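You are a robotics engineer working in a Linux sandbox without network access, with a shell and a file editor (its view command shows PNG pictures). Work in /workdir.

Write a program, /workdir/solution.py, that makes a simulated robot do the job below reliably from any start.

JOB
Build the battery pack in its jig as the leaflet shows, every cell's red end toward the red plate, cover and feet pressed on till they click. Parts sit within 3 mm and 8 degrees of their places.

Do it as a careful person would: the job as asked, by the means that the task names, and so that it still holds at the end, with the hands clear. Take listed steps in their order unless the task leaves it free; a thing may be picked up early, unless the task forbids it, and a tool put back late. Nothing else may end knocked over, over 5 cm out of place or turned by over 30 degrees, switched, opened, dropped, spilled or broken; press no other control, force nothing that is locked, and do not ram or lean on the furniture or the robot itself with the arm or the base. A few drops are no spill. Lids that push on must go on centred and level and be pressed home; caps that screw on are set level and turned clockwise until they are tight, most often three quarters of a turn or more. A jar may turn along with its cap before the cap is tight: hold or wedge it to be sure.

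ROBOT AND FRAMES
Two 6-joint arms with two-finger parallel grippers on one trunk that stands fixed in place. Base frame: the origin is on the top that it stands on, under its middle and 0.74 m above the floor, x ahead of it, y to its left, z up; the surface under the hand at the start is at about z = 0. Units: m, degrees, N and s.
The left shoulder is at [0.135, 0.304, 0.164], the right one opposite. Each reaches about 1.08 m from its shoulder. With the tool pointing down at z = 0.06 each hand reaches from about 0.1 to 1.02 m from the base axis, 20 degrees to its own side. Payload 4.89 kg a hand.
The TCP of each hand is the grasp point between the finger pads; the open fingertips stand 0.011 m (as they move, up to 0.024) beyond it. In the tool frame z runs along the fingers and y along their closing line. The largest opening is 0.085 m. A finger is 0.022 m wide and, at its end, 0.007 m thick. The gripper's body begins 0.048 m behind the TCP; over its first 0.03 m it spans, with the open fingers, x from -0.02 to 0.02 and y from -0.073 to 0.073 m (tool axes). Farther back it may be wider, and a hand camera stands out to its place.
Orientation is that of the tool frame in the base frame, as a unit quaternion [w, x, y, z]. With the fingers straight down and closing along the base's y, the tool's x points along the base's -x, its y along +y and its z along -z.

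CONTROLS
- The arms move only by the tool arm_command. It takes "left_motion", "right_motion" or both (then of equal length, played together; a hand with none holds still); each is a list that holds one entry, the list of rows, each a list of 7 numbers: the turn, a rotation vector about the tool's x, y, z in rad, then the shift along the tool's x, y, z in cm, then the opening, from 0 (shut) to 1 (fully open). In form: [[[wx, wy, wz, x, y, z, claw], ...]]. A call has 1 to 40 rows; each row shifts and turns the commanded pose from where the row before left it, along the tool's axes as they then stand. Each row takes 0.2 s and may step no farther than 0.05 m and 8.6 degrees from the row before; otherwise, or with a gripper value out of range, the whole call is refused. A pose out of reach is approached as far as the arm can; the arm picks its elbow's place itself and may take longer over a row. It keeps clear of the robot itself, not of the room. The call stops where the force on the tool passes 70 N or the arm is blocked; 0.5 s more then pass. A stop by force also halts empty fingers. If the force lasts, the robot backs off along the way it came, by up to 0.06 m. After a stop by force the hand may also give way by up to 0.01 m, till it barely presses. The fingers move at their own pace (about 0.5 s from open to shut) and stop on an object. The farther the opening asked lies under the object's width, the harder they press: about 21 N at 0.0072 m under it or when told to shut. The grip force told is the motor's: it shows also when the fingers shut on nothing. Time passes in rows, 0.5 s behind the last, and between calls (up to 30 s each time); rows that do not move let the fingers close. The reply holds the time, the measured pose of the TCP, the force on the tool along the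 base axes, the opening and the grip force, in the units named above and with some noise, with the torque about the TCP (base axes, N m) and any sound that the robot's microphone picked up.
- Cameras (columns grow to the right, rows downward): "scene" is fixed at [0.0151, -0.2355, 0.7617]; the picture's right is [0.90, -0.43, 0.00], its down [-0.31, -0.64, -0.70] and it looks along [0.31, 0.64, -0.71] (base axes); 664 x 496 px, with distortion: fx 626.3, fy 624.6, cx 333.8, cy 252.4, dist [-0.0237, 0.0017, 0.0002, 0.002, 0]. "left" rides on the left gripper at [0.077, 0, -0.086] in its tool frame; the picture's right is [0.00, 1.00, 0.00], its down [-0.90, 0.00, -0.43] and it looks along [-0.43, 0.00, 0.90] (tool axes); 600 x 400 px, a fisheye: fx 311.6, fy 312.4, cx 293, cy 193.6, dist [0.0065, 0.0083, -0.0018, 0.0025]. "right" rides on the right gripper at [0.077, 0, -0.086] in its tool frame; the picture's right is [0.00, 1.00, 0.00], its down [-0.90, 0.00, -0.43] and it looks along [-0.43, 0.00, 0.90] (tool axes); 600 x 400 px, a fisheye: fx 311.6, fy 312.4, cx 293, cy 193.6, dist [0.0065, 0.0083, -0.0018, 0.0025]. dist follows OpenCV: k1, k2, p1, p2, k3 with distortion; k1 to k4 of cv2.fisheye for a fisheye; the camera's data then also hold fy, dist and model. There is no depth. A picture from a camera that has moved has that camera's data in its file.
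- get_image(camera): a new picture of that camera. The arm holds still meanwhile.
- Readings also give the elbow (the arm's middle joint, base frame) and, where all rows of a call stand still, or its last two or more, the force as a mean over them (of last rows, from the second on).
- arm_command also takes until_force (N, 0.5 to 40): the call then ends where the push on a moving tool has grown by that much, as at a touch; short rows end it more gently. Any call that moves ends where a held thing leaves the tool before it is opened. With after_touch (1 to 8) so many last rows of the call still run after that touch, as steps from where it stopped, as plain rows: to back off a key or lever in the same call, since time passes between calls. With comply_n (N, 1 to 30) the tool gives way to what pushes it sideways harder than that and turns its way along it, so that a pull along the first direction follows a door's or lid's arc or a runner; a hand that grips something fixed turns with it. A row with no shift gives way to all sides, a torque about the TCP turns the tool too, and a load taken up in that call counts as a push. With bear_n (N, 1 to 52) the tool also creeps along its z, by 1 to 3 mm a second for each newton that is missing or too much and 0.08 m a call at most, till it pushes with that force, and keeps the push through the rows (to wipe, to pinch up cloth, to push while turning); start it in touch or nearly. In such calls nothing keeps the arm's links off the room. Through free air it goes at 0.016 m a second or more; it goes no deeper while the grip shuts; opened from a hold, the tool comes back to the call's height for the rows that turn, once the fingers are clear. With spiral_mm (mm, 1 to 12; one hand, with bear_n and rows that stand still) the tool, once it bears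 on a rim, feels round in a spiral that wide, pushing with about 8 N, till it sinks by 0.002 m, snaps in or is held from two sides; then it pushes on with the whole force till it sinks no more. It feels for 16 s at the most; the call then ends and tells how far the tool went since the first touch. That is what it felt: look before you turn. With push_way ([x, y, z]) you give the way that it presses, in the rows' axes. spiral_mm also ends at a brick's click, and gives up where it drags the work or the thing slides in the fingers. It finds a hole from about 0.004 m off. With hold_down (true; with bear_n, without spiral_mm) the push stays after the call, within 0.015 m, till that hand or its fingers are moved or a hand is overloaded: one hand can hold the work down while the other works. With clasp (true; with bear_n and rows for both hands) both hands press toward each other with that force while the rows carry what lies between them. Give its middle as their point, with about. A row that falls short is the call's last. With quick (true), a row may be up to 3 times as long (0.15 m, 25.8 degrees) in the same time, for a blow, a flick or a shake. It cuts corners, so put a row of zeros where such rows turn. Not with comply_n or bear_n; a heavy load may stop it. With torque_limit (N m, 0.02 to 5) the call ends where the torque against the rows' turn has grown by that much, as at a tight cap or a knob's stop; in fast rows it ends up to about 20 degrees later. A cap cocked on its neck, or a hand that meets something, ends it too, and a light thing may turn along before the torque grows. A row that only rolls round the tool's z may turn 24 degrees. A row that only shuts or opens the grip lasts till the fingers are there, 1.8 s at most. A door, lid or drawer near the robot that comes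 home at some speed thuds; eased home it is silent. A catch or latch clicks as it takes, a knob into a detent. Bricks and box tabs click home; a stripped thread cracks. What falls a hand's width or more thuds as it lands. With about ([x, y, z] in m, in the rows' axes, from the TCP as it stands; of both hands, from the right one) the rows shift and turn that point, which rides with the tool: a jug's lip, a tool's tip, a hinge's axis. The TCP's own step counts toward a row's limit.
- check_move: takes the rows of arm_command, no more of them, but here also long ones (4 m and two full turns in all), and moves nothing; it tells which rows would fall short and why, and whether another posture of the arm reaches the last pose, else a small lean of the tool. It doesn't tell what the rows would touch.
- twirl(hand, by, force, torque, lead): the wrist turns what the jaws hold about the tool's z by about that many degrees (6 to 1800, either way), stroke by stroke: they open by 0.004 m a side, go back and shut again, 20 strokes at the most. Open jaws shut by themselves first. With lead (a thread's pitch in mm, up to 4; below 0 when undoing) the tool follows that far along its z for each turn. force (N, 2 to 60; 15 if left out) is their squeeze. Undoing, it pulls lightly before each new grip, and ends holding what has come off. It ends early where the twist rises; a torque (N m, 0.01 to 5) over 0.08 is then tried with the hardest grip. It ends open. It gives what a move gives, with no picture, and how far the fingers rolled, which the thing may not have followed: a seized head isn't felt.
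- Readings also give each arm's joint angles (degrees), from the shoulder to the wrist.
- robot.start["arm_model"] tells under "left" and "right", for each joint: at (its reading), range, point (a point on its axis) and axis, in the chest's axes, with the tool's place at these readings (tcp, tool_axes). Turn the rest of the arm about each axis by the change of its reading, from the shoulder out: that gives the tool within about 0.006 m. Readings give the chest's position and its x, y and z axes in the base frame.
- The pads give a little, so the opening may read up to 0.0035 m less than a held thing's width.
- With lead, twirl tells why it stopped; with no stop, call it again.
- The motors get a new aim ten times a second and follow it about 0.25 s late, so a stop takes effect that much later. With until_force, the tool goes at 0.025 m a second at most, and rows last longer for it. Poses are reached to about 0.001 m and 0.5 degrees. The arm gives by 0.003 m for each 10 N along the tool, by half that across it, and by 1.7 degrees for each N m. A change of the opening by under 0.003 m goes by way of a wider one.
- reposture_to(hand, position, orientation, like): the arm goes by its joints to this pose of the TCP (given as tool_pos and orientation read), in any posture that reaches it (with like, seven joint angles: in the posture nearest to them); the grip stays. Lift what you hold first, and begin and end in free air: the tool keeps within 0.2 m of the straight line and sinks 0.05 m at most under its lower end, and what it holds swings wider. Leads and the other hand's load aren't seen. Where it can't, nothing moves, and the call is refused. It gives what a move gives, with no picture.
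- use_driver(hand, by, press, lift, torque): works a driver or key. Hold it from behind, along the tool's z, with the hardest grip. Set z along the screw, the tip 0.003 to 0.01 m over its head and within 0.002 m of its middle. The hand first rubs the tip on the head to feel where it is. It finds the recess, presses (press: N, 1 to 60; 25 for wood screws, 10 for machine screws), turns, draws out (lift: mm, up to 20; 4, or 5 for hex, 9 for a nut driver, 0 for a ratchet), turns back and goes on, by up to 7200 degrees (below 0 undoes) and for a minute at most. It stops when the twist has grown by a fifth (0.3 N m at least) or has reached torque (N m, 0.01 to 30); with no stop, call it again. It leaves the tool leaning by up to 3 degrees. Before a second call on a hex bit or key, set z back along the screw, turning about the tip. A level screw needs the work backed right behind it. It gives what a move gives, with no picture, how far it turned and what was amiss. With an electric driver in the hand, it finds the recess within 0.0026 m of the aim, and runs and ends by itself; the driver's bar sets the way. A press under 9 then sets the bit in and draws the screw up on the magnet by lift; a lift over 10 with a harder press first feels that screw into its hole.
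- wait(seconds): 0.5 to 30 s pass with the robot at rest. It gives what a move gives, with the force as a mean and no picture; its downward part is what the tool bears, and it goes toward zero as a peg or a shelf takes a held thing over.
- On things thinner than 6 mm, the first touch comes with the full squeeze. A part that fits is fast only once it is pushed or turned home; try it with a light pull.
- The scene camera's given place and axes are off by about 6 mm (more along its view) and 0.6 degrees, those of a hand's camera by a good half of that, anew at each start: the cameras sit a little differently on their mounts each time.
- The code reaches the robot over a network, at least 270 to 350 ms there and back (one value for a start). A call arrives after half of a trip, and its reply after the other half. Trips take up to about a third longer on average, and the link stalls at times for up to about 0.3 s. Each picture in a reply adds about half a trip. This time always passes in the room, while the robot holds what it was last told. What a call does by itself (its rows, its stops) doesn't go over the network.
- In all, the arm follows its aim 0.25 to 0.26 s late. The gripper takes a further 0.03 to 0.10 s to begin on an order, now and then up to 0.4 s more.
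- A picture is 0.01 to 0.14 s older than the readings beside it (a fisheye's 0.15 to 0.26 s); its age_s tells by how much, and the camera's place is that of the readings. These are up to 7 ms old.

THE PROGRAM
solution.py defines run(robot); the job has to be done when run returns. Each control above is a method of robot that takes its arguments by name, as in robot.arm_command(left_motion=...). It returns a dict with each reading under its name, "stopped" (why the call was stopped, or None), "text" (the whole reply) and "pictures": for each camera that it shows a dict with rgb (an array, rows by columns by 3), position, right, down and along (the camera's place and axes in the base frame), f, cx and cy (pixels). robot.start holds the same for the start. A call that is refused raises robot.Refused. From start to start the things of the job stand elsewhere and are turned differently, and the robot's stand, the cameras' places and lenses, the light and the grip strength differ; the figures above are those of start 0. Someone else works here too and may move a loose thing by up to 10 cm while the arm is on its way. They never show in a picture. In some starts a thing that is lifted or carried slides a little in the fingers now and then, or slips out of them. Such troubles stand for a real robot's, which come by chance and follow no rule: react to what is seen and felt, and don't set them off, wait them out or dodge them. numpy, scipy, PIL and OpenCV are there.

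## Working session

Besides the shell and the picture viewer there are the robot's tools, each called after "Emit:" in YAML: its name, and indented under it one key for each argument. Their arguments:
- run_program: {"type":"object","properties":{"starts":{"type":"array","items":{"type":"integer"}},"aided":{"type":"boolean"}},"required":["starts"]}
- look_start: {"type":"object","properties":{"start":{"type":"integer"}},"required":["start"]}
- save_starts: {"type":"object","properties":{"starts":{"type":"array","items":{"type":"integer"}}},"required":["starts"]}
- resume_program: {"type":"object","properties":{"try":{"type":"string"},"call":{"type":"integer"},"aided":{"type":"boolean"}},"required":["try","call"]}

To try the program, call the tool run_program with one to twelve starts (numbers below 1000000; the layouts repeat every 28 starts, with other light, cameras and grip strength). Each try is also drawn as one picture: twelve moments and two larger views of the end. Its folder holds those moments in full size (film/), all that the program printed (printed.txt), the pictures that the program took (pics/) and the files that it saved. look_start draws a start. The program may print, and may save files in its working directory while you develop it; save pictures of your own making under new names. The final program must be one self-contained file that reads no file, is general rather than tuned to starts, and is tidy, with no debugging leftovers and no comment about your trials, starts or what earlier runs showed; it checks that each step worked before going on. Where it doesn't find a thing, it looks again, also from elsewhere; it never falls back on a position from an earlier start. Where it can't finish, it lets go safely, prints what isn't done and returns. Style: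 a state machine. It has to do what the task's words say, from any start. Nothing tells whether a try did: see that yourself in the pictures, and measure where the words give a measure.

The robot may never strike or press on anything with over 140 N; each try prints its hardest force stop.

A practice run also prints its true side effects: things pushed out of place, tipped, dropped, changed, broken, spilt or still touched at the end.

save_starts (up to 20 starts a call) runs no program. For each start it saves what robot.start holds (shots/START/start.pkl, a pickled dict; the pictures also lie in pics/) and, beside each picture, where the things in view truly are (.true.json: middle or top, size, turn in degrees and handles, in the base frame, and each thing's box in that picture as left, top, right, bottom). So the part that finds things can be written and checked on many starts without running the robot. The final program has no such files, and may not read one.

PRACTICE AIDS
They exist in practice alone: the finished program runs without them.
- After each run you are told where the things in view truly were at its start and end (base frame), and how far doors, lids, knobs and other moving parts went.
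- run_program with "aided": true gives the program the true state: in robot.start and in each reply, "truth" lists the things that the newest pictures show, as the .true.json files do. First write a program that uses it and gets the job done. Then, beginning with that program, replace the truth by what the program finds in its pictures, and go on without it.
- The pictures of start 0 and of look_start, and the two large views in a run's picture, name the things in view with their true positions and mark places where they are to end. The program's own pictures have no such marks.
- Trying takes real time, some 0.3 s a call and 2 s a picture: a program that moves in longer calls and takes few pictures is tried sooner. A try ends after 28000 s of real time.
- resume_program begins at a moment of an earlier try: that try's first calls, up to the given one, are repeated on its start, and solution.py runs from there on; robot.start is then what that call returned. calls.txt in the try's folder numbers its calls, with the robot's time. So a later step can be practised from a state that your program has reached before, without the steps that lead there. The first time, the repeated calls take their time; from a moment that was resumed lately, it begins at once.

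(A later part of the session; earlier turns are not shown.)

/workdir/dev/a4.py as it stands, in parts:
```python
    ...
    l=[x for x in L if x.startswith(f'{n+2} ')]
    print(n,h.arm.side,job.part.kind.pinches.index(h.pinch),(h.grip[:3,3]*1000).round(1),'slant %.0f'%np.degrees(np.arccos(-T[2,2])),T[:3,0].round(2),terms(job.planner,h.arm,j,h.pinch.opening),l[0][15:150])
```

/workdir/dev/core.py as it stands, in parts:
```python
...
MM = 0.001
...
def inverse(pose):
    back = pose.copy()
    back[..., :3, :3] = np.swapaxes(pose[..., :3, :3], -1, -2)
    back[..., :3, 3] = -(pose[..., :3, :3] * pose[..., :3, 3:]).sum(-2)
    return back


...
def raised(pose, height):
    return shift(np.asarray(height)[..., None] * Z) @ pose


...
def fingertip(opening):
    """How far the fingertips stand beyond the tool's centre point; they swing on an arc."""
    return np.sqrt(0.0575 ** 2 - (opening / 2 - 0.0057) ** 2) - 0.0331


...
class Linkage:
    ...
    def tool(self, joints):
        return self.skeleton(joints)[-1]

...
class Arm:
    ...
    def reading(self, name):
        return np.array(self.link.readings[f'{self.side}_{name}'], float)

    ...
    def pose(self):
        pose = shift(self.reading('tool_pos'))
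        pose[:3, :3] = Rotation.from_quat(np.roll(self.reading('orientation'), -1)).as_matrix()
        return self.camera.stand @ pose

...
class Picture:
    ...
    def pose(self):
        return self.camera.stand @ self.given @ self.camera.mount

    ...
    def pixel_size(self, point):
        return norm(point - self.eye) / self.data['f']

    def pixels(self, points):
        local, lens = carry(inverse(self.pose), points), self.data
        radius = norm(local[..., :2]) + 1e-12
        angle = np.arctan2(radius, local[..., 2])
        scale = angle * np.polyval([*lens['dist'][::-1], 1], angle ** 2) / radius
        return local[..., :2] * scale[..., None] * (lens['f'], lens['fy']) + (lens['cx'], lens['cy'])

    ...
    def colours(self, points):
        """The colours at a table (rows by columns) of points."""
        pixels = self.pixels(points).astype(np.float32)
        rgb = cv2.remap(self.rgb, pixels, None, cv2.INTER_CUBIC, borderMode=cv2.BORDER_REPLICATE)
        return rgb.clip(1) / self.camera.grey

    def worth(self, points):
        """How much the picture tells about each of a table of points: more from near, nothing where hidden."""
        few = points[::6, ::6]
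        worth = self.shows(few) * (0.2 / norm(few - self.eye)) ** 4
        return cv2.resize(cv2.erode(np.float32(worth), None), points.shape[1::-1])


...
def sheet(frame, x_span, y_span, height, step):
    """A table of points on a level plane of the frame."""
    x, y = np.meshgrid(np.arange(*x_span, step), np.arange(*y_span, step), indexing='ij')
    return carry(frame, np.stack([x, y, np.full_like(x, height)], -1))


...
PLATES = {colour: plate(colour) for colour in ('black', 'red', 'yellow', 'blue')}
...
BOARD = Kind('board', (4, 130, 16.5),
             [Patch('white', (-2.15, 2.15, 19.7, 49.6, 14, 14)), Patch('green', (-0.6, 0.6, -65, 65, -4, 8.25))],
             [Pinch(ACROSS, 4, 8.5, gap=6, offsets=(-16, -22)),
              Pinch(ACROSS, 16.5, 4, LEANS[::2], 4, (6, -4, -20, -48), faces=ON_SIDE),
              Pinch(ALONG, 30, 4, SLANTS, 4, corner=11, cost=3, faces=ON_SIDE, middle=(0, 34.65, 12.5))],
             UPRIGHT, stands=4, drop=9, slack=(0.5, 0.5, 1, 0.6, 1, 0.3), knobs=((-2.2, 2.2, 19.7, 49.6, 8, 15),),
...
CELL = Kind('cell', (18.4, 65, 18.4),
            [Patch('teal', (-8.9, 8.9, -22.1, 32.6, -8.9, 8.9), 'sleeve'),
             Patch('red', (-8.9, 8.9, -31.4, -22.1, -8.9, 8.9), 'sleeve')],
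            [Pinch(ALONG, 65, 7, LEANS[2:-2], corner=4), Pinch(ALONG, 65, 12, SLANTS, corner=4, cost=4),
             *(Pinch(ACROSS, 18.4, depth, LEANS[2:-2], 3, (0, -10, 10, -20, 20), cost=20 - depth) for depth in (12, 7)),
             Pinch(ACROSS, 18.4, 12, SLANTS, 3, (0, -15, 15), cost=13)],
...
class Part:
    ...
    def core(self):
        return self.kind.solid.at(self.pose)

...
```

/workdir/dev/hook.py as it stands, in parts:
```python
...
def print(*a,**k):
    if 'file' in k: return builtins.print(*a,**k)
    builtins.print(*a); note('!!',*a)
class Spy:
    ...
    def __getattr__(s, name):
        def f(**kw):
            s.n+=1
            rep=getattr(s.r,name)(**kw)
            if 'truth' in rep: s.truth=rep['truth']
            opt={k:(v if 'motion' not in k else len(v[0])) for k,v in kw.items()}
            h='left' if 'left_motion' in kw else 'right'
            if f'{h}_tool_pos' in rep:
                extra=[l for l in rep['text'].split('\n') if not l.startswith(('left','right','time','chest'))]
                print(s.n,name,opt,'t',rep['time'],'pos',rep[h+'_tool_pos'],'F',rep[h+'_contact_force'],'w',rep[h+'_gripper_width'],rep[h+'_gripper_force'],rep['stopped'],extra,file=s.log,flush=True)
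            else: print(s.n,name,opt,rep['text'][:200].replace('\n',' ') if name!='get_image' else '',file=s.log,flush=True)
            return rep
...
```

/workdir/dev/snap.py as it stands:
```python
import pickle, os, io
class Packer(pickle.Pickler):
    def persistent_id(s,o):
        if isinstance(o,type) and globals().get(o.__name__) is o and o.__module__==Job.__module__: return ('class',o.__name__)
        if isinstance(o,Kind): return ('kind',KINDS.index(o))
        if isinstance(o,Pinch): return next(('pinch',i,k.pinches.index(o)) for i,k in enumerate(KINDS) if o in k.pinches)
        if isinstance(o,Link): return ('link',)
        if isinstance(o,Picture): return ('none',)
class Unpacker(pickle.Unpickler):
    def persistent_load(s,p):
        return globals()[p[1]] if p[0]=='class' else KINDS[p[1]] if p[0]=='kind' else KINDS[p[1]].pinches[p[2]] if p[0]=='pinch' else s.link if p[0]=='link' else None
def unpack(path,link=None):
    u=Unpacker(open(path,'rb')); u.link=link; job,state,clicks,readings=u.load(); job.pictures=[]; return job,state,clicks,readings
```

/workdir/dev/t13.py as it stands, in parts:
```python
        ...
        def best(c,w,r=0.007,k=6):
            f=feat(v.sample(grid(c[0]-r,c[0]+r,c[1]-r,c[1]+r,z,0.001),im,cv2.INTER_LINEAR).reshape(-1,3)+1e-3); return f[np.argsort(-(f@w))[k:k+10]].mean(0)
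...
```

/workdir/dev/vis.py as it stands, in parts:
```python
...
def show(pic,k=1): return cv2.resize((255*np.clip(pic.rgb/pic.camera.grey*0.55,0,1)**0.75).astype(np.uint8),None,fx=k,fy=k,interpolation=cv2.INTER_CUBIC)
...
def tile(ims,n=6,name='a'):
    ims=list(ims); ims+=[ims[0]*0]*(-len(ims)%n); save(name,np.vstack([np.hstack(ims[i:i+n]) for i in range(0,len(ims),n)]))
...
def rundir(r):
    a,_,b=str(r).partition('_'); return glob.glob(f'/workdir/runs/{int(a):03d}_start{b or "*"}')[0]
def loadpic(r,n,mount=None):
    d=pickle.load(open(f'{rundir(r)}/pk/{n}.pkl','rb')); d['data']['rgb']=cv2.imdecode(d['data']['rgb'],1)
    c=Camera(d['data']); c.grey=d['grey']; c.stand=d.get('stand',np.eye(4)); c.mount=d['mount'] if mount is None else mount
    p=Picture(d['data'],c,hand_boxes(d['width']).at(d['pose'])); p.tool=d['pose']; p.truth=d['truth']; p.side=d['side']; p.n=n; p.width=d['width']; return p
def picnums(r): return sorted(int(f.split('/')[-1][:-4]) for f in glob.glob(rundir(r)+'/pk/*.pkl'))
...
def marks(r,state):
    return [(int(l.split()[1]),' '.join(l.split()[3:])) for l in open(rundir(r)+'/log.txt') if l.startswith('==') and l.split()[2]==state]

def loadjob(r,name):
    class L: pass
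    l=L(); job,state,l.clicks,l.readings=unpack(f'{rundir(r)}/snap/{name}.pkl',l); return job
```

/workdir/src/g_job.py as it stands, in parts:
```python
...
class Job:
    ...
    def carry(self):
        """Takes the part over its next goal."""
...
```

```bash
cd /workdir/dev; cat > q1.py <<'E'
from vis import *
import re
core.note=lambda *a:None
ims=[]
for r,name in [('35_5','foot 1'),('35_16','foot 1'),('35_12','red'),('35_27','cover'),('35_2','red')]:
    L=open(rundir(r)+'/log.txt').read().split('\n'); first=True
    R=[n for n,s in marks(r,'RECOVER')]
    for m,s in marks(r,'GRASP'):
        if not s.startswith(name) or m+2 not in R: continue
        job=loadjob(r,f'{m}_GRASP'); j2=loadjob(r,f'{m+2}_RECOVER'); h=job.hold; tool=job.part.pose@h.grip; arm=[a for a in j2.arms if a.side==h.arm.side][0]
        tips=carry(arm.pose,[(x,s*(h.pinch.opening/2+y),fingertip(h.pinch.opening)) for s in (-1,1) for x in (-0.011,0.011) for y in (0,0.007)])
        print(r,m,job.part.kind.name,'pinch',job.part.kind.pinches.index(h.pinch),'short %.1f'%(-(inverse(tool)@arm.pose)[2,3]*1000),'slant %.0f'%np.degrees(np.arccos(-tool[2,2])),'tip z',(tips[:,2]*1000).round(),'F',arm.reading('contact_force'))
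        if first:
            first=False; P=[loadpic(r,n) for n in picnums(r) if n<=m][-4:]
            for p in P[0],P[2],P[3]:
                im=show(p,2)
                for u in p.pixels(tips): cv2.circle(im,tuple(np.int32(u*2)),2,(255,0,255),-1)
                c=np.int32(p.pixels(job.part.pose[:3,3])*2); w=int(0.05/p.pixel_size(job.part.pose[:3,3])*2)
                im=cv2.getRectSubPix(im,(2*w,2*w),tuple(map(float,c))); im=cv2.resize(im,(300,300)); cv2.putText(im,r,(2,14),0,0.5,(255,255,0)); ims.append(im)
tile(ims,6)
E
python3 q1.py
```

```text
35_5 619 foot pinch 1 short 3.3 slant 0 tip z [4. 4. 4. 4. 4. 4. 4. 4.] F [ 0.2 -0.9  0.7]
35_5 637 foot pinch 1 short 4.6 slant 40 tip z [18. 18.  4.  4. 18. 18.  4.  4.] F [1.2 0.7 0.6]
35_5 661 foot pinch 1 short 3.1 slant 0 tip z [4. 4. 4. 4. 4. 4. 4. 4.] F [0.2 0.2 1. ]
35_5 683 foot pinch 1 short 3.4 slant 10 tip z [8. 8. 4. 4. 7. 7. 4. 4.] F [-0.2 -0.1  0.1]
35_5 706 foot pinch 1 short 3.4 slant 10 tip z [4. 4. 7. 7. 4. 4. 7. 7.] F [0.7 0.7 0.9]
35_5 731 foot pinch 1 short 3.2 slant 20 tip z [ 4.  4. 11. 11.  4.  4. 11. 11.] F [ 0.8 -0.5  0.9]
35_5 752 foot pinch 1 short 3.9 slant 10 tip z [8. 8. 4. 4. 8. 8. 4. 4.] F [-0.1 -1.4  0.2]
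35_16 611 foot pinch 1 short 5.9 slant 6 tip z [11. 11.  9.  9. 12. 12. 10. 10.] F [0.2 0.7 1.1]
35_16 628 foot pinch 1 short 7.7 slant 6 tip z [12. 13. 12. 13. 10.  9. 10.  9.] F [0.9 0.8 1.5]
35_16 645 foot pinch 1 short 6.0 slant 3 tip z [11. 11. 11. 11. 10.  9. 10.  9.] F [0.8 0.7 3.2]
35_16 662 foot pinch 1 short 7.7 slant 14 tip z [17. 17. 12. 12. 15. 14. 10.  9.] F [0.2 0.4 2.6]
35_16 679 foot pinch 1 short 7.7 slant 22 tip z [10. 10. 18. 18. 11. 11. 19. 19.] F [-0.6 -0.8  2.5]
35_16 697 foot pinch 1 short 6.2 slant 11 tip z [10.  9. 14. 13. 11. 12. 15. 16.] F [0.1 0.8 2.4]
35_16 714 foot pinch 1 short 4.3 slant 12 tip z [ 7.  6. 11. 10.  9. 10. 13. 14.] F [-0.6 -0.3 -0.3]
35_12 129 red plate pinch 4 short 5.1 slant 26 tip z [22. 24. 15. 17. 14. 12.  7.  5.] F [ 0.4 -0.6  1.2]
35_12 147 red plate pinch 4 short 5.3 slant 14 tip z [ 7.  6.  7.  5. 14. 15. 13. 15.] F [2.  0.8 2.2]
35_12 164 red plate pinch 4 short 5.3 slant 14 tip z [13. 15. 14. 15.  7.  6.  8.  6.] F [1.2 0.4 1.5]
35_12 182 red plate pinch 4 short 5.4 slant 25 tip z [13. 15. 21. 23.  7.  6. 15. 14.] F [0.9 0.  0.3]
35_27 633 cover pinch 0 short 4.9 slant 28 tip z [ 9.  5.  9.  5. 42. 45. 42. 45.] F [-0.7  1.2  2. ]
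35_27 651 cover pinch 0 short 4.2 slant 28 tip z [41. 44. 41. 44.  8.  5.  8.  5.] F [-0.6  0.6  2.1]
35_27 671 cover pinch 0 short 5.0 slant 28 tip z [ 8.  5.  8.  5. 42. 45. 42. 45.] F [-0.3 -0.4  2. ]
35_27 688 cover pinch 0 short 4.0 slant 28 tip z [42. 45. 42. 45.  8.  5.  9.  5.] F [1.6 0.3 3.1]
35_27 706 cover pinch 0 short 5.0 slant 30 tip z [11.  8.  8.  5. 44. 47. 41. 44.] F [-0.5 -0.6  2.3]
35_27 724 cover pinch 0 short 5.0 slant 28 tip z [42. 45. 41. 45.  8.  5.  8.  5.] F [-1.  -0.3  2. ]
35_2 139 red plate pinch 3 short 2.4 slant 0 tip z [4. 4. 4. 4. 4. 4. 4. 4.] F [-0.2 -0.4  1.5]
35_2 156 red plate pinch 3 short 2.0 slant 0 tip z [3. 3. 3. 3. 3. 3. 4. 4.] F [ 0.2 -0.5  0.9]
```

View /workdir/view/a.png

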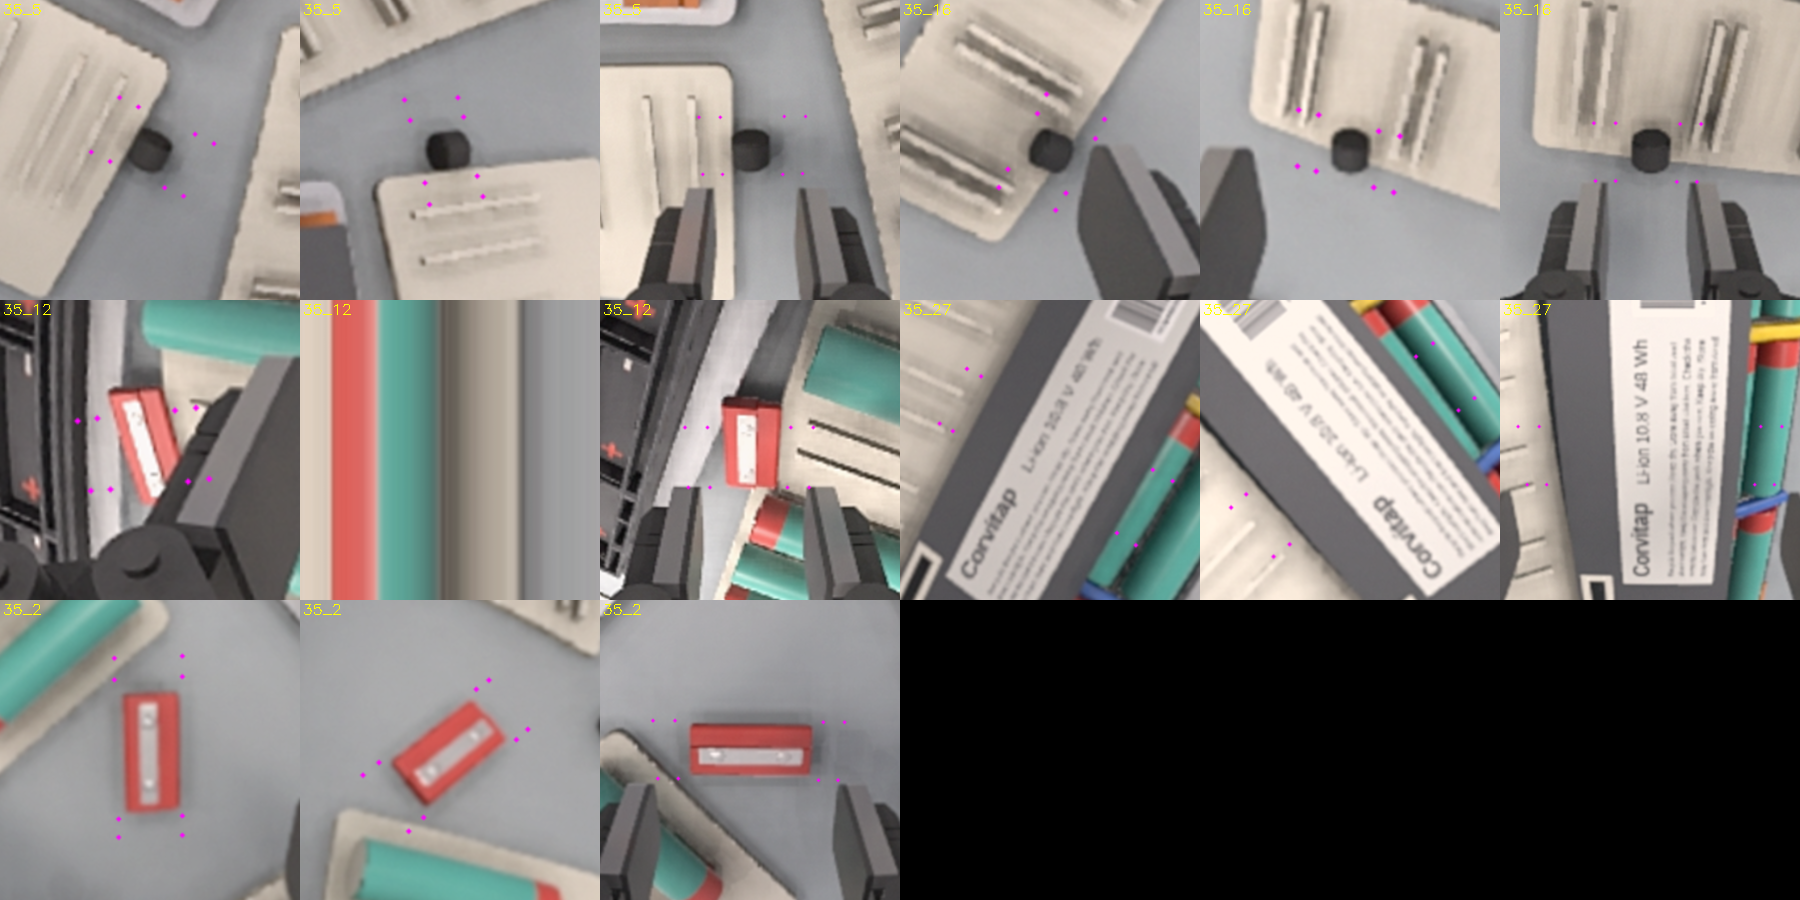

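```bash
cd /workdir/dev; cat > q1.py <<'E'
from vis import *
r='35_16'
p0=[t for n in picnums(r)[:20] for t in loadpic(r,n).truth if t['name'] in('contact rack','cell rest')]
print({t['name']:t for t in p0})
job=loadjob(r,f"{marks(r,'PLAN')[0][0]}_PLAN"); parts=job.bench.parts
P=[loadpic(r,n) for n in picnums(r) if n>540]
ims=[]
def top(frame,xs,ys,h):
    pts=sheet(frame,xs,ys,h,0.25*MM); best=sorted(P,key=lambda p:-p.worth(pts).mean())[:1]
    im=(255*np.clip(best[0].colours(pts)*0.5,0,1)).astype(np.uint8).copy()
    for v in np.arange(np.ceil(xs[0]*100),xs[1]*100): i=int((v/100-xs[0])/0.25/MM); im[i,:8]=(255,0,0) if v else (0,0,255)
    for v in np.arange(np.ceil(ys[0]*100),ys[1]*100): i=int((v/100-ys[0])/0.25/MM); im[:8,i]=(255,0,0) if v else (0,0,255)
    return im
for k in (PLATES['yellow'],CELL,BOARD):
    q=[p for p in parts if p.kind is k][0]; f=raised(q.pose,-q.pose[2,3])
    ims.append(top(f,(-0.07,0.07),(-0.08,0.08),0.01 if k is not CELL else 0.005))
tile(ims,3)
E
python3 q1.py
```

```text
{'contact rack': {'name': 'contact rack', 'centre': [0.28, 0.64, 0.005], 'size': [0.064, 0.196, 0.01], 'yaw': -120.0, 'tilt': 0, 'foot_top_z': [0.0, 0.01]}, 'cell rest': {'name': 'cell rest', 'centre': [0.362, 0.368, 0.005], 'size': [0.236, 0.104, 0.01], 'yaw': -86.0, 'tilt': 0, 'foot_top_z': [0.0, 0.01]}}
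```

View /workdir/view/a.png

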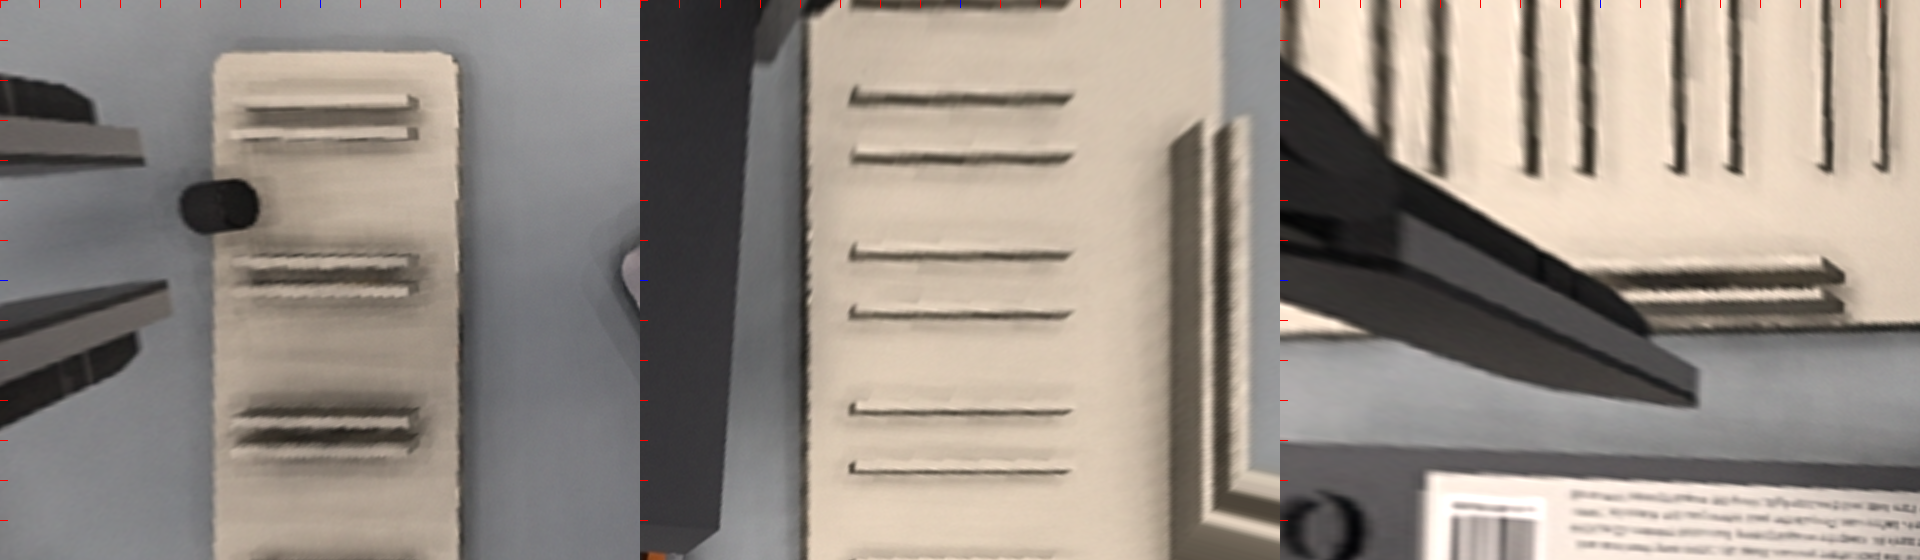

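```bash
cd /workdir; ls; ls dev src; wc -l src/*.py; cat src/a_geometry.py src/b_arm.py
```

```text
dev
pics
runs
shots
solution.py
src
start0
view
dev:
a.txt
a1.py
a2.py
a3.py
a4.py
a5.py
a6.py
a7.py
a8.py
a9.py
b1.py
base0.py
build.py
cal006.npy
cam0.py
core.py
drop.py
drops.py
e.py
e1.py
ev.py
ev1.txt
ev2.txt
ev3.py
fake.py
hook.py
kin0.py
kinbot.py
m1.py
m1a.txt
m1b.txt
m2.py
m3.py
m4.py
m5.py
m6.py
mc.py
mc1.txt
mc2.txt
p1.py
p2.py
p3.py
p4.py
p5.py
p6.py
q1.py
q2.py
q3.py
re1.py
show.sh
snap.py
src_v1
src_v2
sub.py
t1.py
t10.py
t11.py
t12.py
t13.py
t14.py
t2.py
t3.py
t4.py
t5.py
t6.py
t7.py
t8.py
t9.py
u1.py
u2.py
u3.py
u4.py
u4a.txt
u4b.txt
u5.py
v1.py
v2.py
v3.py
v4.py
v5.py
vis.py
w1.py
w2.py
w3.py
w4.py
w5.py
w6.py
w7.py
x.py
y1.py
y2.py
y3.py
y4.py
z1.py

src:
a_geometry.py
b_arm.py
c_vision.py
d_parts.py
e_planner.py
f_bench.py
g_job.py
  160 src/a_geometry.py
  215 src/b_arm.py
  236 src/c_vision.py
  326 src/d_parts.py
  252 src/e_planner.py
  174 src/f_bench.py
  496 src/g_job.py
 1859 total
"""Builds the six-cell battery pack in its jig, as the leaflet shows.

Poses are 4 x 4 matrices in metres; the dimensions of parts are written in millimetres.
"""
from dataclasses import dataclass
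from enum import Enum, auto
from functools import partial
from itertools import chain, count, islice, product

import cv2
import numpy as np
from scipy.ndimage import gaussian_filter1d
from scipy.optimize import least_squares
from scipy.spatial.transform import Rotation

MM = 0.001
X, Y, Z = np.eye(3)


class Trouble(Exception):
    """A step did not go as planned; then is the state to go on with, if not the usual one."""

    def __init__(self, message, then=None):
        super().__init__(message)
        self.then = then


# ---------------------------------------------------------------- geometry

def shift(offset):
    offset = np.asarray(offset, float)
    pose = np.tile(np.eye(4), offset.shape[:-1] + (1, 1))
    pose[..., :3, 3] = offset
    return pose


def twist(step):
    """The pose of a shift (first three numbers) and a rotation vector (last three)."""
    step = np.asarray(step, float)
    pose = shift(step[..., :3])
    pose[..., :3, :3] = Rotation.from_rotvec(step[..., 3:]).as_matrix()
    return pose


def untwist(pose):
    return np.concatenate([pose[..., :3, 3], Rotation.from_matrix(pose[..., :3, :3]).as_rotvec()], -1)


def turn(axis, degrees):
    vector = np.radians(np.asarray(degrees, float))[..., None] * axis
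    return twist(np.concatenate([0 * vector, vector], -1))


def inverse(pose):
    back = pose.copy()
    back[..., :3, :3] = np.swapaxes(pose[..., :3, :3], -1, -2)
    back[..., :3, 3] = -(pose[..., :3, :3] * pose[..., :3, 3:]).sum(-2)
    return back


def carry(pose, points):
    return np.asarray(points) @ pose[:3, :3].T + pose[:3, 3]


def nudge(pose, step):
    """Shifts a pose and turns it about its own origin, both along the base axes."""
    return shift(pose[:3, 3]) @ twist(step) @ shift(-pose[:3, 3]) @ pose


def difference(goal, pose):
    """The step that nudges pose onto goal."""
    angles = Rotation.from_matrix(goal[:3, :3] @ pose[:3, :3].T).as_rotvec()
    return np.r_[goal[:3, 3] - pose[:3, 3], angles]


def raised(pose, height):
    return shift(np.asarray(height)[..., None] * Z) @ pose


def norm(vectors):
    return np.linalg.norm(vectors, axis=-1)


def unit(vectors):
    return vectors / (norm(vectors)[..., None] + 1e-12)


def dot(a, b):
    return (a * b).sum(-1)


def capsule_gaps(first, second):
    """Gaps between capsules, each given as (one end, other end, radius)."""
    (a0, a1, ra), (b0, b1, rb) = first, second
    u, v, w = a1 - a0, b1 - b0, a0 - b0
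    uu, vv, uv, uw, vw = dot(u, u), dot(v, v), dot(u, v), dot(u, w), dot(v, w)
    s = np.clip((uv * vw - uw * vv) / (uu * vv - uv * uv + 1e-12), 0, 1)
    t = np.clip((uv * s + vw) / vv, 0, 1)
    s = np.clip((uv * t - uw) / uu, 0, 1)
    return norm(w + u * s[..., None] - v * t[..., None]) - ra - rb


class Boxes:
    """A set of oriented boxes; the poses may have leading batch axes."""
    SIGNS = np.array(list(product((-1, 1), repeat=3)))

    def __init__(self, poses, halves):
        self.poses, self.halves = poses, halves

    @classmethod
    def spanning(cls, *spans):
        """Boxes given as (x from, x to, y from, y to, z from, z to) in millimetres."""
        spans = np.array(spans, float).reshape(-1, 3, 2) * MM
        return cls(shift(spans.mean(-1)), abs(spans[..., 1] - spans[..., 0]) / 2)

    def __add__(self, other):
        return Boxes(np.concatenate([self.poses, other.poses]), np.concatenate([self.halves, other.halves]))

    def at(self, pose):
        return Boxes(pose[..., None, :, :] @ self.poses, self.halves)

    def grown(self, margin):
        return Boxes(self.poses, self.halves + margin)

    def corners(self):
        local = self.SIGNS * self.halves[:, None]
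        points = local @ np.swapaxes(self.poses[..., :3, :3], -1, -2) + self.poses[..., None, :3, 3]
        return points.reshape(points.shape[:-3] + (8 * len(self.halves), 3))

    def gap(self, other):
        """A lower bound of the distance to another set, by separating axes; negative where they overlap."""
        relative = inverse(other.poses) @ self.poses[..., None, :, :]
        axes, offset = relative[..., :3, :3], relative[..., :3, 3]
        mine, theirs, _ = np.broadcast_arrays(self.halves[:, None], other.halves, offset)
        along_theirs = abs(offset) - theirs - (abs(axes) * mine[..., None, :]).sum(-1)
        along_mine = abs((axes * offset[..., None]).sum(-2)) - mine - (abs(axes) * theirs[..., None]).sum(-2)
        gaps = np.maximum(along_theirs.max(-1), along_mine.max(-1))
        near = gaps < 3 * MM
        normals = np.cross(np.eye(3)[:, None], np.swapaxes(axes[near], 1, 2)[:, None]).reshape(-1, 9, 3)
        across = (abs(dot(normals, offset[near][:, None])) - dot(abs(normals), theirs[near][:, None])
                  - dot(abs(normals @ axes[near]), mine[near][:, None]))
        gaps[near] = np.maximum(gaps[near], ((across - 1e-6) / (norm(normals) + 1e-9)).max(-1))
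        return gaps.min((-1, -2))

    def local(self, points):
        return np.einsum('...mi,mij->...mj', points[..., None, :] - self.poses[:, :3, 3], self.poses[:, :3, :3])

    def distance(self, points):
        beyond = abs(self.local(points)) - self.halves
        return (norm(np.maximum(beyond, 0)) + np.minimum(beyond.max(-1), 0)).min(-1)

    def hide(self, eye, points):
        """Which points have a box between them and the eye."""
        start = self.local(eye)
        way = self.local(points) - start + 1e-12
        a, b = (-self.halves - start) / way, (self.halves - start) / way
        enters, leaves = np.minimum(a, b).max(-1), np.maximum(a, b).min(-1)
        return ((0 < enters) & (enters < leaves) & (enters < 1)).any(-1)


# ---------------------------------------------------------------- arms

WIDEST = 0.085
DOWN = turn(Y, 180)
CAMERA = np.array([0.077, 0, -0.086])
CLAW_WIDTHS = ((0, 0.008, 0.0207, 0.0429, 0.0644, 0.0725, WIDEST), (0, 0.1, 0.25, 0.5, 0.75, 0.85, 1))
PARKED = {'left': (30, -15, 50, 35, 90, 30), 'right': (5, -20, 112, 92, 90, 5)}


def fingertip(opening):
    """How far the fingertips stand beyond the tool's centre point; they swing on an arc."""
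    return np.sqrt(0.0575 ** 2 - (opening / 2 - 0.0057) ** 2) - 0.0331


def hand_boxes(opening):
    inner, tip = opening / 2 / MM, fingertip(opening) / MM
    spans = [(-38, 38, -43, 43, -150, -62), (30, 98, -22, 22, -118, -80)]
    for side in (-1, 1):
        spans += [(-11, 11, side * inner, side * (inner + 7.5), tip - 19, tip),
                  (-11, 11, side * inner, side * (inner + 15), tip - 39, tip - 19),
                  (-20, 20, side * inner, side * (inner + 32), -80, tip - 39)]
    return Boxes.spanning(*spans)


class Linkage:
    """Closed-form kinematics of one arm, elbow up. Joints are in degrees and may come in batches."""
    UPPER, FORE, SIDE, WRIST, TOOL = 0.425, 0.392, 0.134, 0.1, 0.242
    MOVING = [0, 1, 3, 4, 5, 6]
    # From the base to the fingers: each link's radius, and the radius that the robot keeps clear.
    RADII = np.array([75, 40, 60, 60, 50, 55, 40, 42, 42, 42, 42, 24, 18, 18, 5, 5, 5, 5]) * MM
    GUARDS = np.array([80, 86, 71, 70, 62, 67, 50, 66, 52, 52, 63, 25, 27, 27, 10, 10, 10, 10]) * MM
    SHOULDER, HAND, FINGERS = 3, 10, 12
    OWN_PAIRS = np.array([(a, b) for a in range(7, 18) for b in range(7 if a > 10 else 5 if a > 7 else 4)]).T

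    def __init__(self, start, side):
        model = start['arm_model'][side]
        self.base = np.array(start['chest position']) + model['point'][0]
        self.sign = -1 if side == 'left' else 1
        self.low, self.high = np.array(model['range'])[self.MOVING].T

    def plane(self, azimuth):
        """The arm's outward direction and the normal of the plane that it folds in."""
        c, s = np.cos(azimuth), np.sin(azimuth)
        return np.stack([c, s, 0 * c], -1), self.sign * np.stack([-s, c, 0 * c], -1)

    def skeleton(self, joints):
        """The plane's normal, the elbow, the three wrist points and the tool's pose."""
        a = np.radians(np.moveaxis(np.asarray(joints, float), -1, 0))
        out, normal = self.plane(self.sign * a[0])
        a = a[..., None]

        def leaning(angle):
            return out * np.sin(angle) + Z * np.cos(angle)

        fold = np.pi / 2 + a[1] + a[2] - a[3]
        elbow = self.base + leaning(a[1]) * self.UPPER
        first = elbow + leaning(a[1] + a[2]) * self.FORE
        second = first + normal * self.SIDE
        third = second + leaning(fold) * self.WRIST
        z = leaning(fold + np.pi / 2) * np.sin(a[4]) + normal * np.cos(a[4])
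        x = -leaning(fold) * np.cos(a[5]) - np.cross(z, leaning(fold)) * np.sin(self.sign * a[5])
        tool = shift(third + z * self.TOOL)
        tool[..., :3, :3] = np.stack([x, np.cross(z, x), z], -1)
        return normal, elbow, first, second, third, tool

    def tool(self, joints):
        return self.skeleton(joints)[-1]

    def joints(self, tool):
        """Not a number where the pose is out of reach."""
        x, z = tool[..., :3, 0], tool[..., :3, 2]
        third = tool[..., :3, 3] - z * self.TOOL - self.base
        with np.errstate(invalid='ignore'):
            azimuth = np.arctan2(third[..., 1], third[..., 0]) - self.sign * np.arcsin(self.SIDE / norm(third[..., :2]))
            out, normal = self.plane(azimuth)
            fold = np.arctan2(dot(z, out), z[..., 2]) % (2 * np.pi) - np.pi / 2
            wrist = out * np.sin(fold)[..., None] + Z * np.cos(fold)[..., None]
            second = third - wrist * self.WRIST
            far, up = dot(second, out), second[..., 2]
            bend = np.arccos((far ** 2 + up ** 2 - self.UPPER ** 2 - self.FORE ** 2) / (2 * self.UPPER * self.FORE))
        lift = np.arctan2(far, up) - np.arctan2(self.FORE * np.sin(bend), self.UPPER + self.FORE * np.cos(bend))
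        roll = np.arctan2(-dot(x, np.cross(z, wrist)), -dot(x, wrist))
        return np.degrees(np.stack([self.sign * azimuth, lift, bend, np.pi / 2 + lift + bend - fold,
                                    np.arccos(np.clip(dot(z, normal), -1, 1)), self.sign * roll], -1))

    def links(self, joints, opening):
        """The two ends of each link's capsule."""
        n, elbow, first, second, third, tool = self.skeleton(joints)
        base, wrist, z = self.base + 0 * n, unit(third - second), tool[..., :3, 2]
        half, tip = opening / 2, fingertip(opening)
        ends = [(base - Z * 0.16, base - Z * 0.15), (base - Z * 0.105, base - Z * 0.095),
                (base - Z * 0.1, base + Z * 0.02), (base + n * 0.038, base + n * 0.158),
                (base + n * 0.138, elbow + n * 0.138), (elbow + n * 0.027, elbow + n * 0.147),
                (elbow + n * 0.007, first + n * 0.007), (first - n * 0.013, first + n * 0.127),
                (second - wrist * 0.01, second + wrist * 0.11), (third - z * 0.02, third + z * 0.06)]
        hand = [((0, 0, -0.16), (0, 0, -0.085)), ((0.04, 0, -0.1), (0.08, 0, -0.095))]
        hand += [((0, s * 0.045, -0.075), (0, s * (half + 0.014), tip - 0.05)) for s in (-1, 1)]
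        hand += [((x, s * (half + 0.004), tip - 0.04), (x, s * (half + 0.004), tip - 0.004))
                 for s in (-1, 1) for x in (-0.007, 0.007)]
        ends += [tuple(tool[..., :3, :] @ np.r_[point, 1] for point in pair) for pair in hand]
        return np.stack([a for a, _ in ends], -2), np.stack([b for _, b in ends], -2)

    def travel_left(self, joints):
        """The room left to the joints' ends and to a stretched or folded wrist or elbow, as a length."""
        spare = np.minimum(joints - self.low, self.high - joints).min(-1)
        spare = np.minimum(spare, np.minimum(joints[..., 2] - 12, 60 - abs(joints[..., 4] - 90)))
        return np.nan_to_num(spare, nan=-1000) * 0.003


class Link:
    """The line to the robot; keeps the newest readings and the clicks heard."""

    def __init__(self, robot):
        self.robot, self.readings, self.clicks = robot, robot.start, 0

    def call(self, control, **arguments):
        try:
            reply = getattr(self.robot, control)(**arguments)
        except self.robot.Refused as refusal:
            raise Trouble(f'{control} was refused: {refusal}')
        if 'left_tool_pos' in reply:
            self.readings = reply
            self.clicks += any(sound in reply['text'].partition('heard:')[2] for sound in ('snap', 'click'))
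        return reply


class Arm:
    """One arm with its gripper and camera."""

    def __init__(self, link, side):
        self.link, self.side = link, side
        self.linkage = Linkage(link.readings, side)
        self.camera = Camera(link.readings['pictures'][side])
        self.aim = self.pose
        self.opening = min(self.width, WIDEST)
        self.load = None
        self.first_picture = Picture(link.readings['pictures'][side], self.camera, hand_boxes(self.width).at(self.pose))

    def reading(self, name):
        return np.array(self.link.readings[f'{self.side}_{name}'], float)

    @property
    def pose(self):
        pose = shift(self.reading('tool_pos'))
        pose[:3, :3] = Rotation.from_quat(np.roll(self.reading('orientation'), -1)).as_matrix()
        return self.camera.stand @ pose

    @property
    def joints(self):
        return self.reading('joint angles')[Linkage.MOVING]

    @property
    def width(self):
        return float(self.reading('gripper_width'))

    def rows(self, poses):
        poses = np.array([self.aim, *poses])
        steps = untwist(inverse(poses[:-1]) @ poses[1:])
        claw = np.full((len(steps), 1), np.interp(self.opening, *CLAW_WIDTHS))
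        return np.hstack([steps[:, 3:], steps[:, :3] * 100, claw]).tolist()

    def play(self, poses, rest=0, free=True, **options):
        """Runs the tool through the poses. Returns why it was stopped, if it was."""
        poses = list(poses) + [poses[-1]] * rest
        for first in range(0, len(poses), 40):
            batch = poses[first:first + 40]
            reply = self.link.call('arm_command', **{f'{self.side}_motion': [self.rows(batch)]}, **options)
            error = difference(self.pose, batch[-1])
            if reply['stopped'] or norm(error[:3]) > 0.012:
                self.aim = self.pose
                return reply['stopped'] or 'the arm fell short'
            self.aim = nudge(batch[-1], error * (0.3 if free and rest else 0))
        return None

    def line(self, goal, step):
        way = difference(goal, self.aim)
        rows = int(np.ceil(max(norm(way[:3]) / step, norm(way[3:]) / np.radians(6), 0.1)))
        return [nudge(self.aim, way * (i + 1) / rows) for i in range(rows)]

    def follow(self, poses, rest=2):
        stopped = self.play(poses, rest)
        if stopped:
            raise Trouble(f'the {self.side} arm was stopped: {stopped}')

    def slide(self, goal, step=0.02, rest=2):
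        self.follow(self.line(goal, step), rest)

    def feel(self, goal, force, step):
        """Moves in a straight line until the push has grown by force. Tells whether it has."""
        return self.play(self.line(goal, step), free=False, until_force=force) is not None

    def settle(self, goal, frame, slack):
        """Corrects the pose until its error lies within the slack along and about the frame's axes."""
        scatter = np.random.default_rng(0).normal(size=(14, 6)) * np.r_[[0.15 * MM] * 3, [0.001] * 3]
        for attempt, dither in enumerate(scatter):
            error = np.linalg.solve(looseness(frame, slack[:3], slack[3:]), difference(goal, self.pose))
            if abs(error).max() < 1 + attempt / 12:
                return
            self.slide(nudge(goal, dither), rest=1)

    def set_opening(self, opening):
        self.opening = float(np.clip(opening, 0, WIDEST))
        self.play([self.aim], rest=2, free=False)

    def reaches(self, poses):
        """Asks the robot itself whether it would follow the poses."""
        some = np.unique(np.linspace(0, len(poses) - 1, 40).round().astype(int))
        reply = self.link.call('check_move', **{f'{self.side}_motion': [self.rows(np.array(poses)[some])]})
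        return 'fall short' not in reply['text']

    def picture(self):
        data = self.link.call('get_image', camera=self.side)['pictures'][self.side]
        return Picture(data, self.camera, hand_boxes(self.width).at(self.pose))
```

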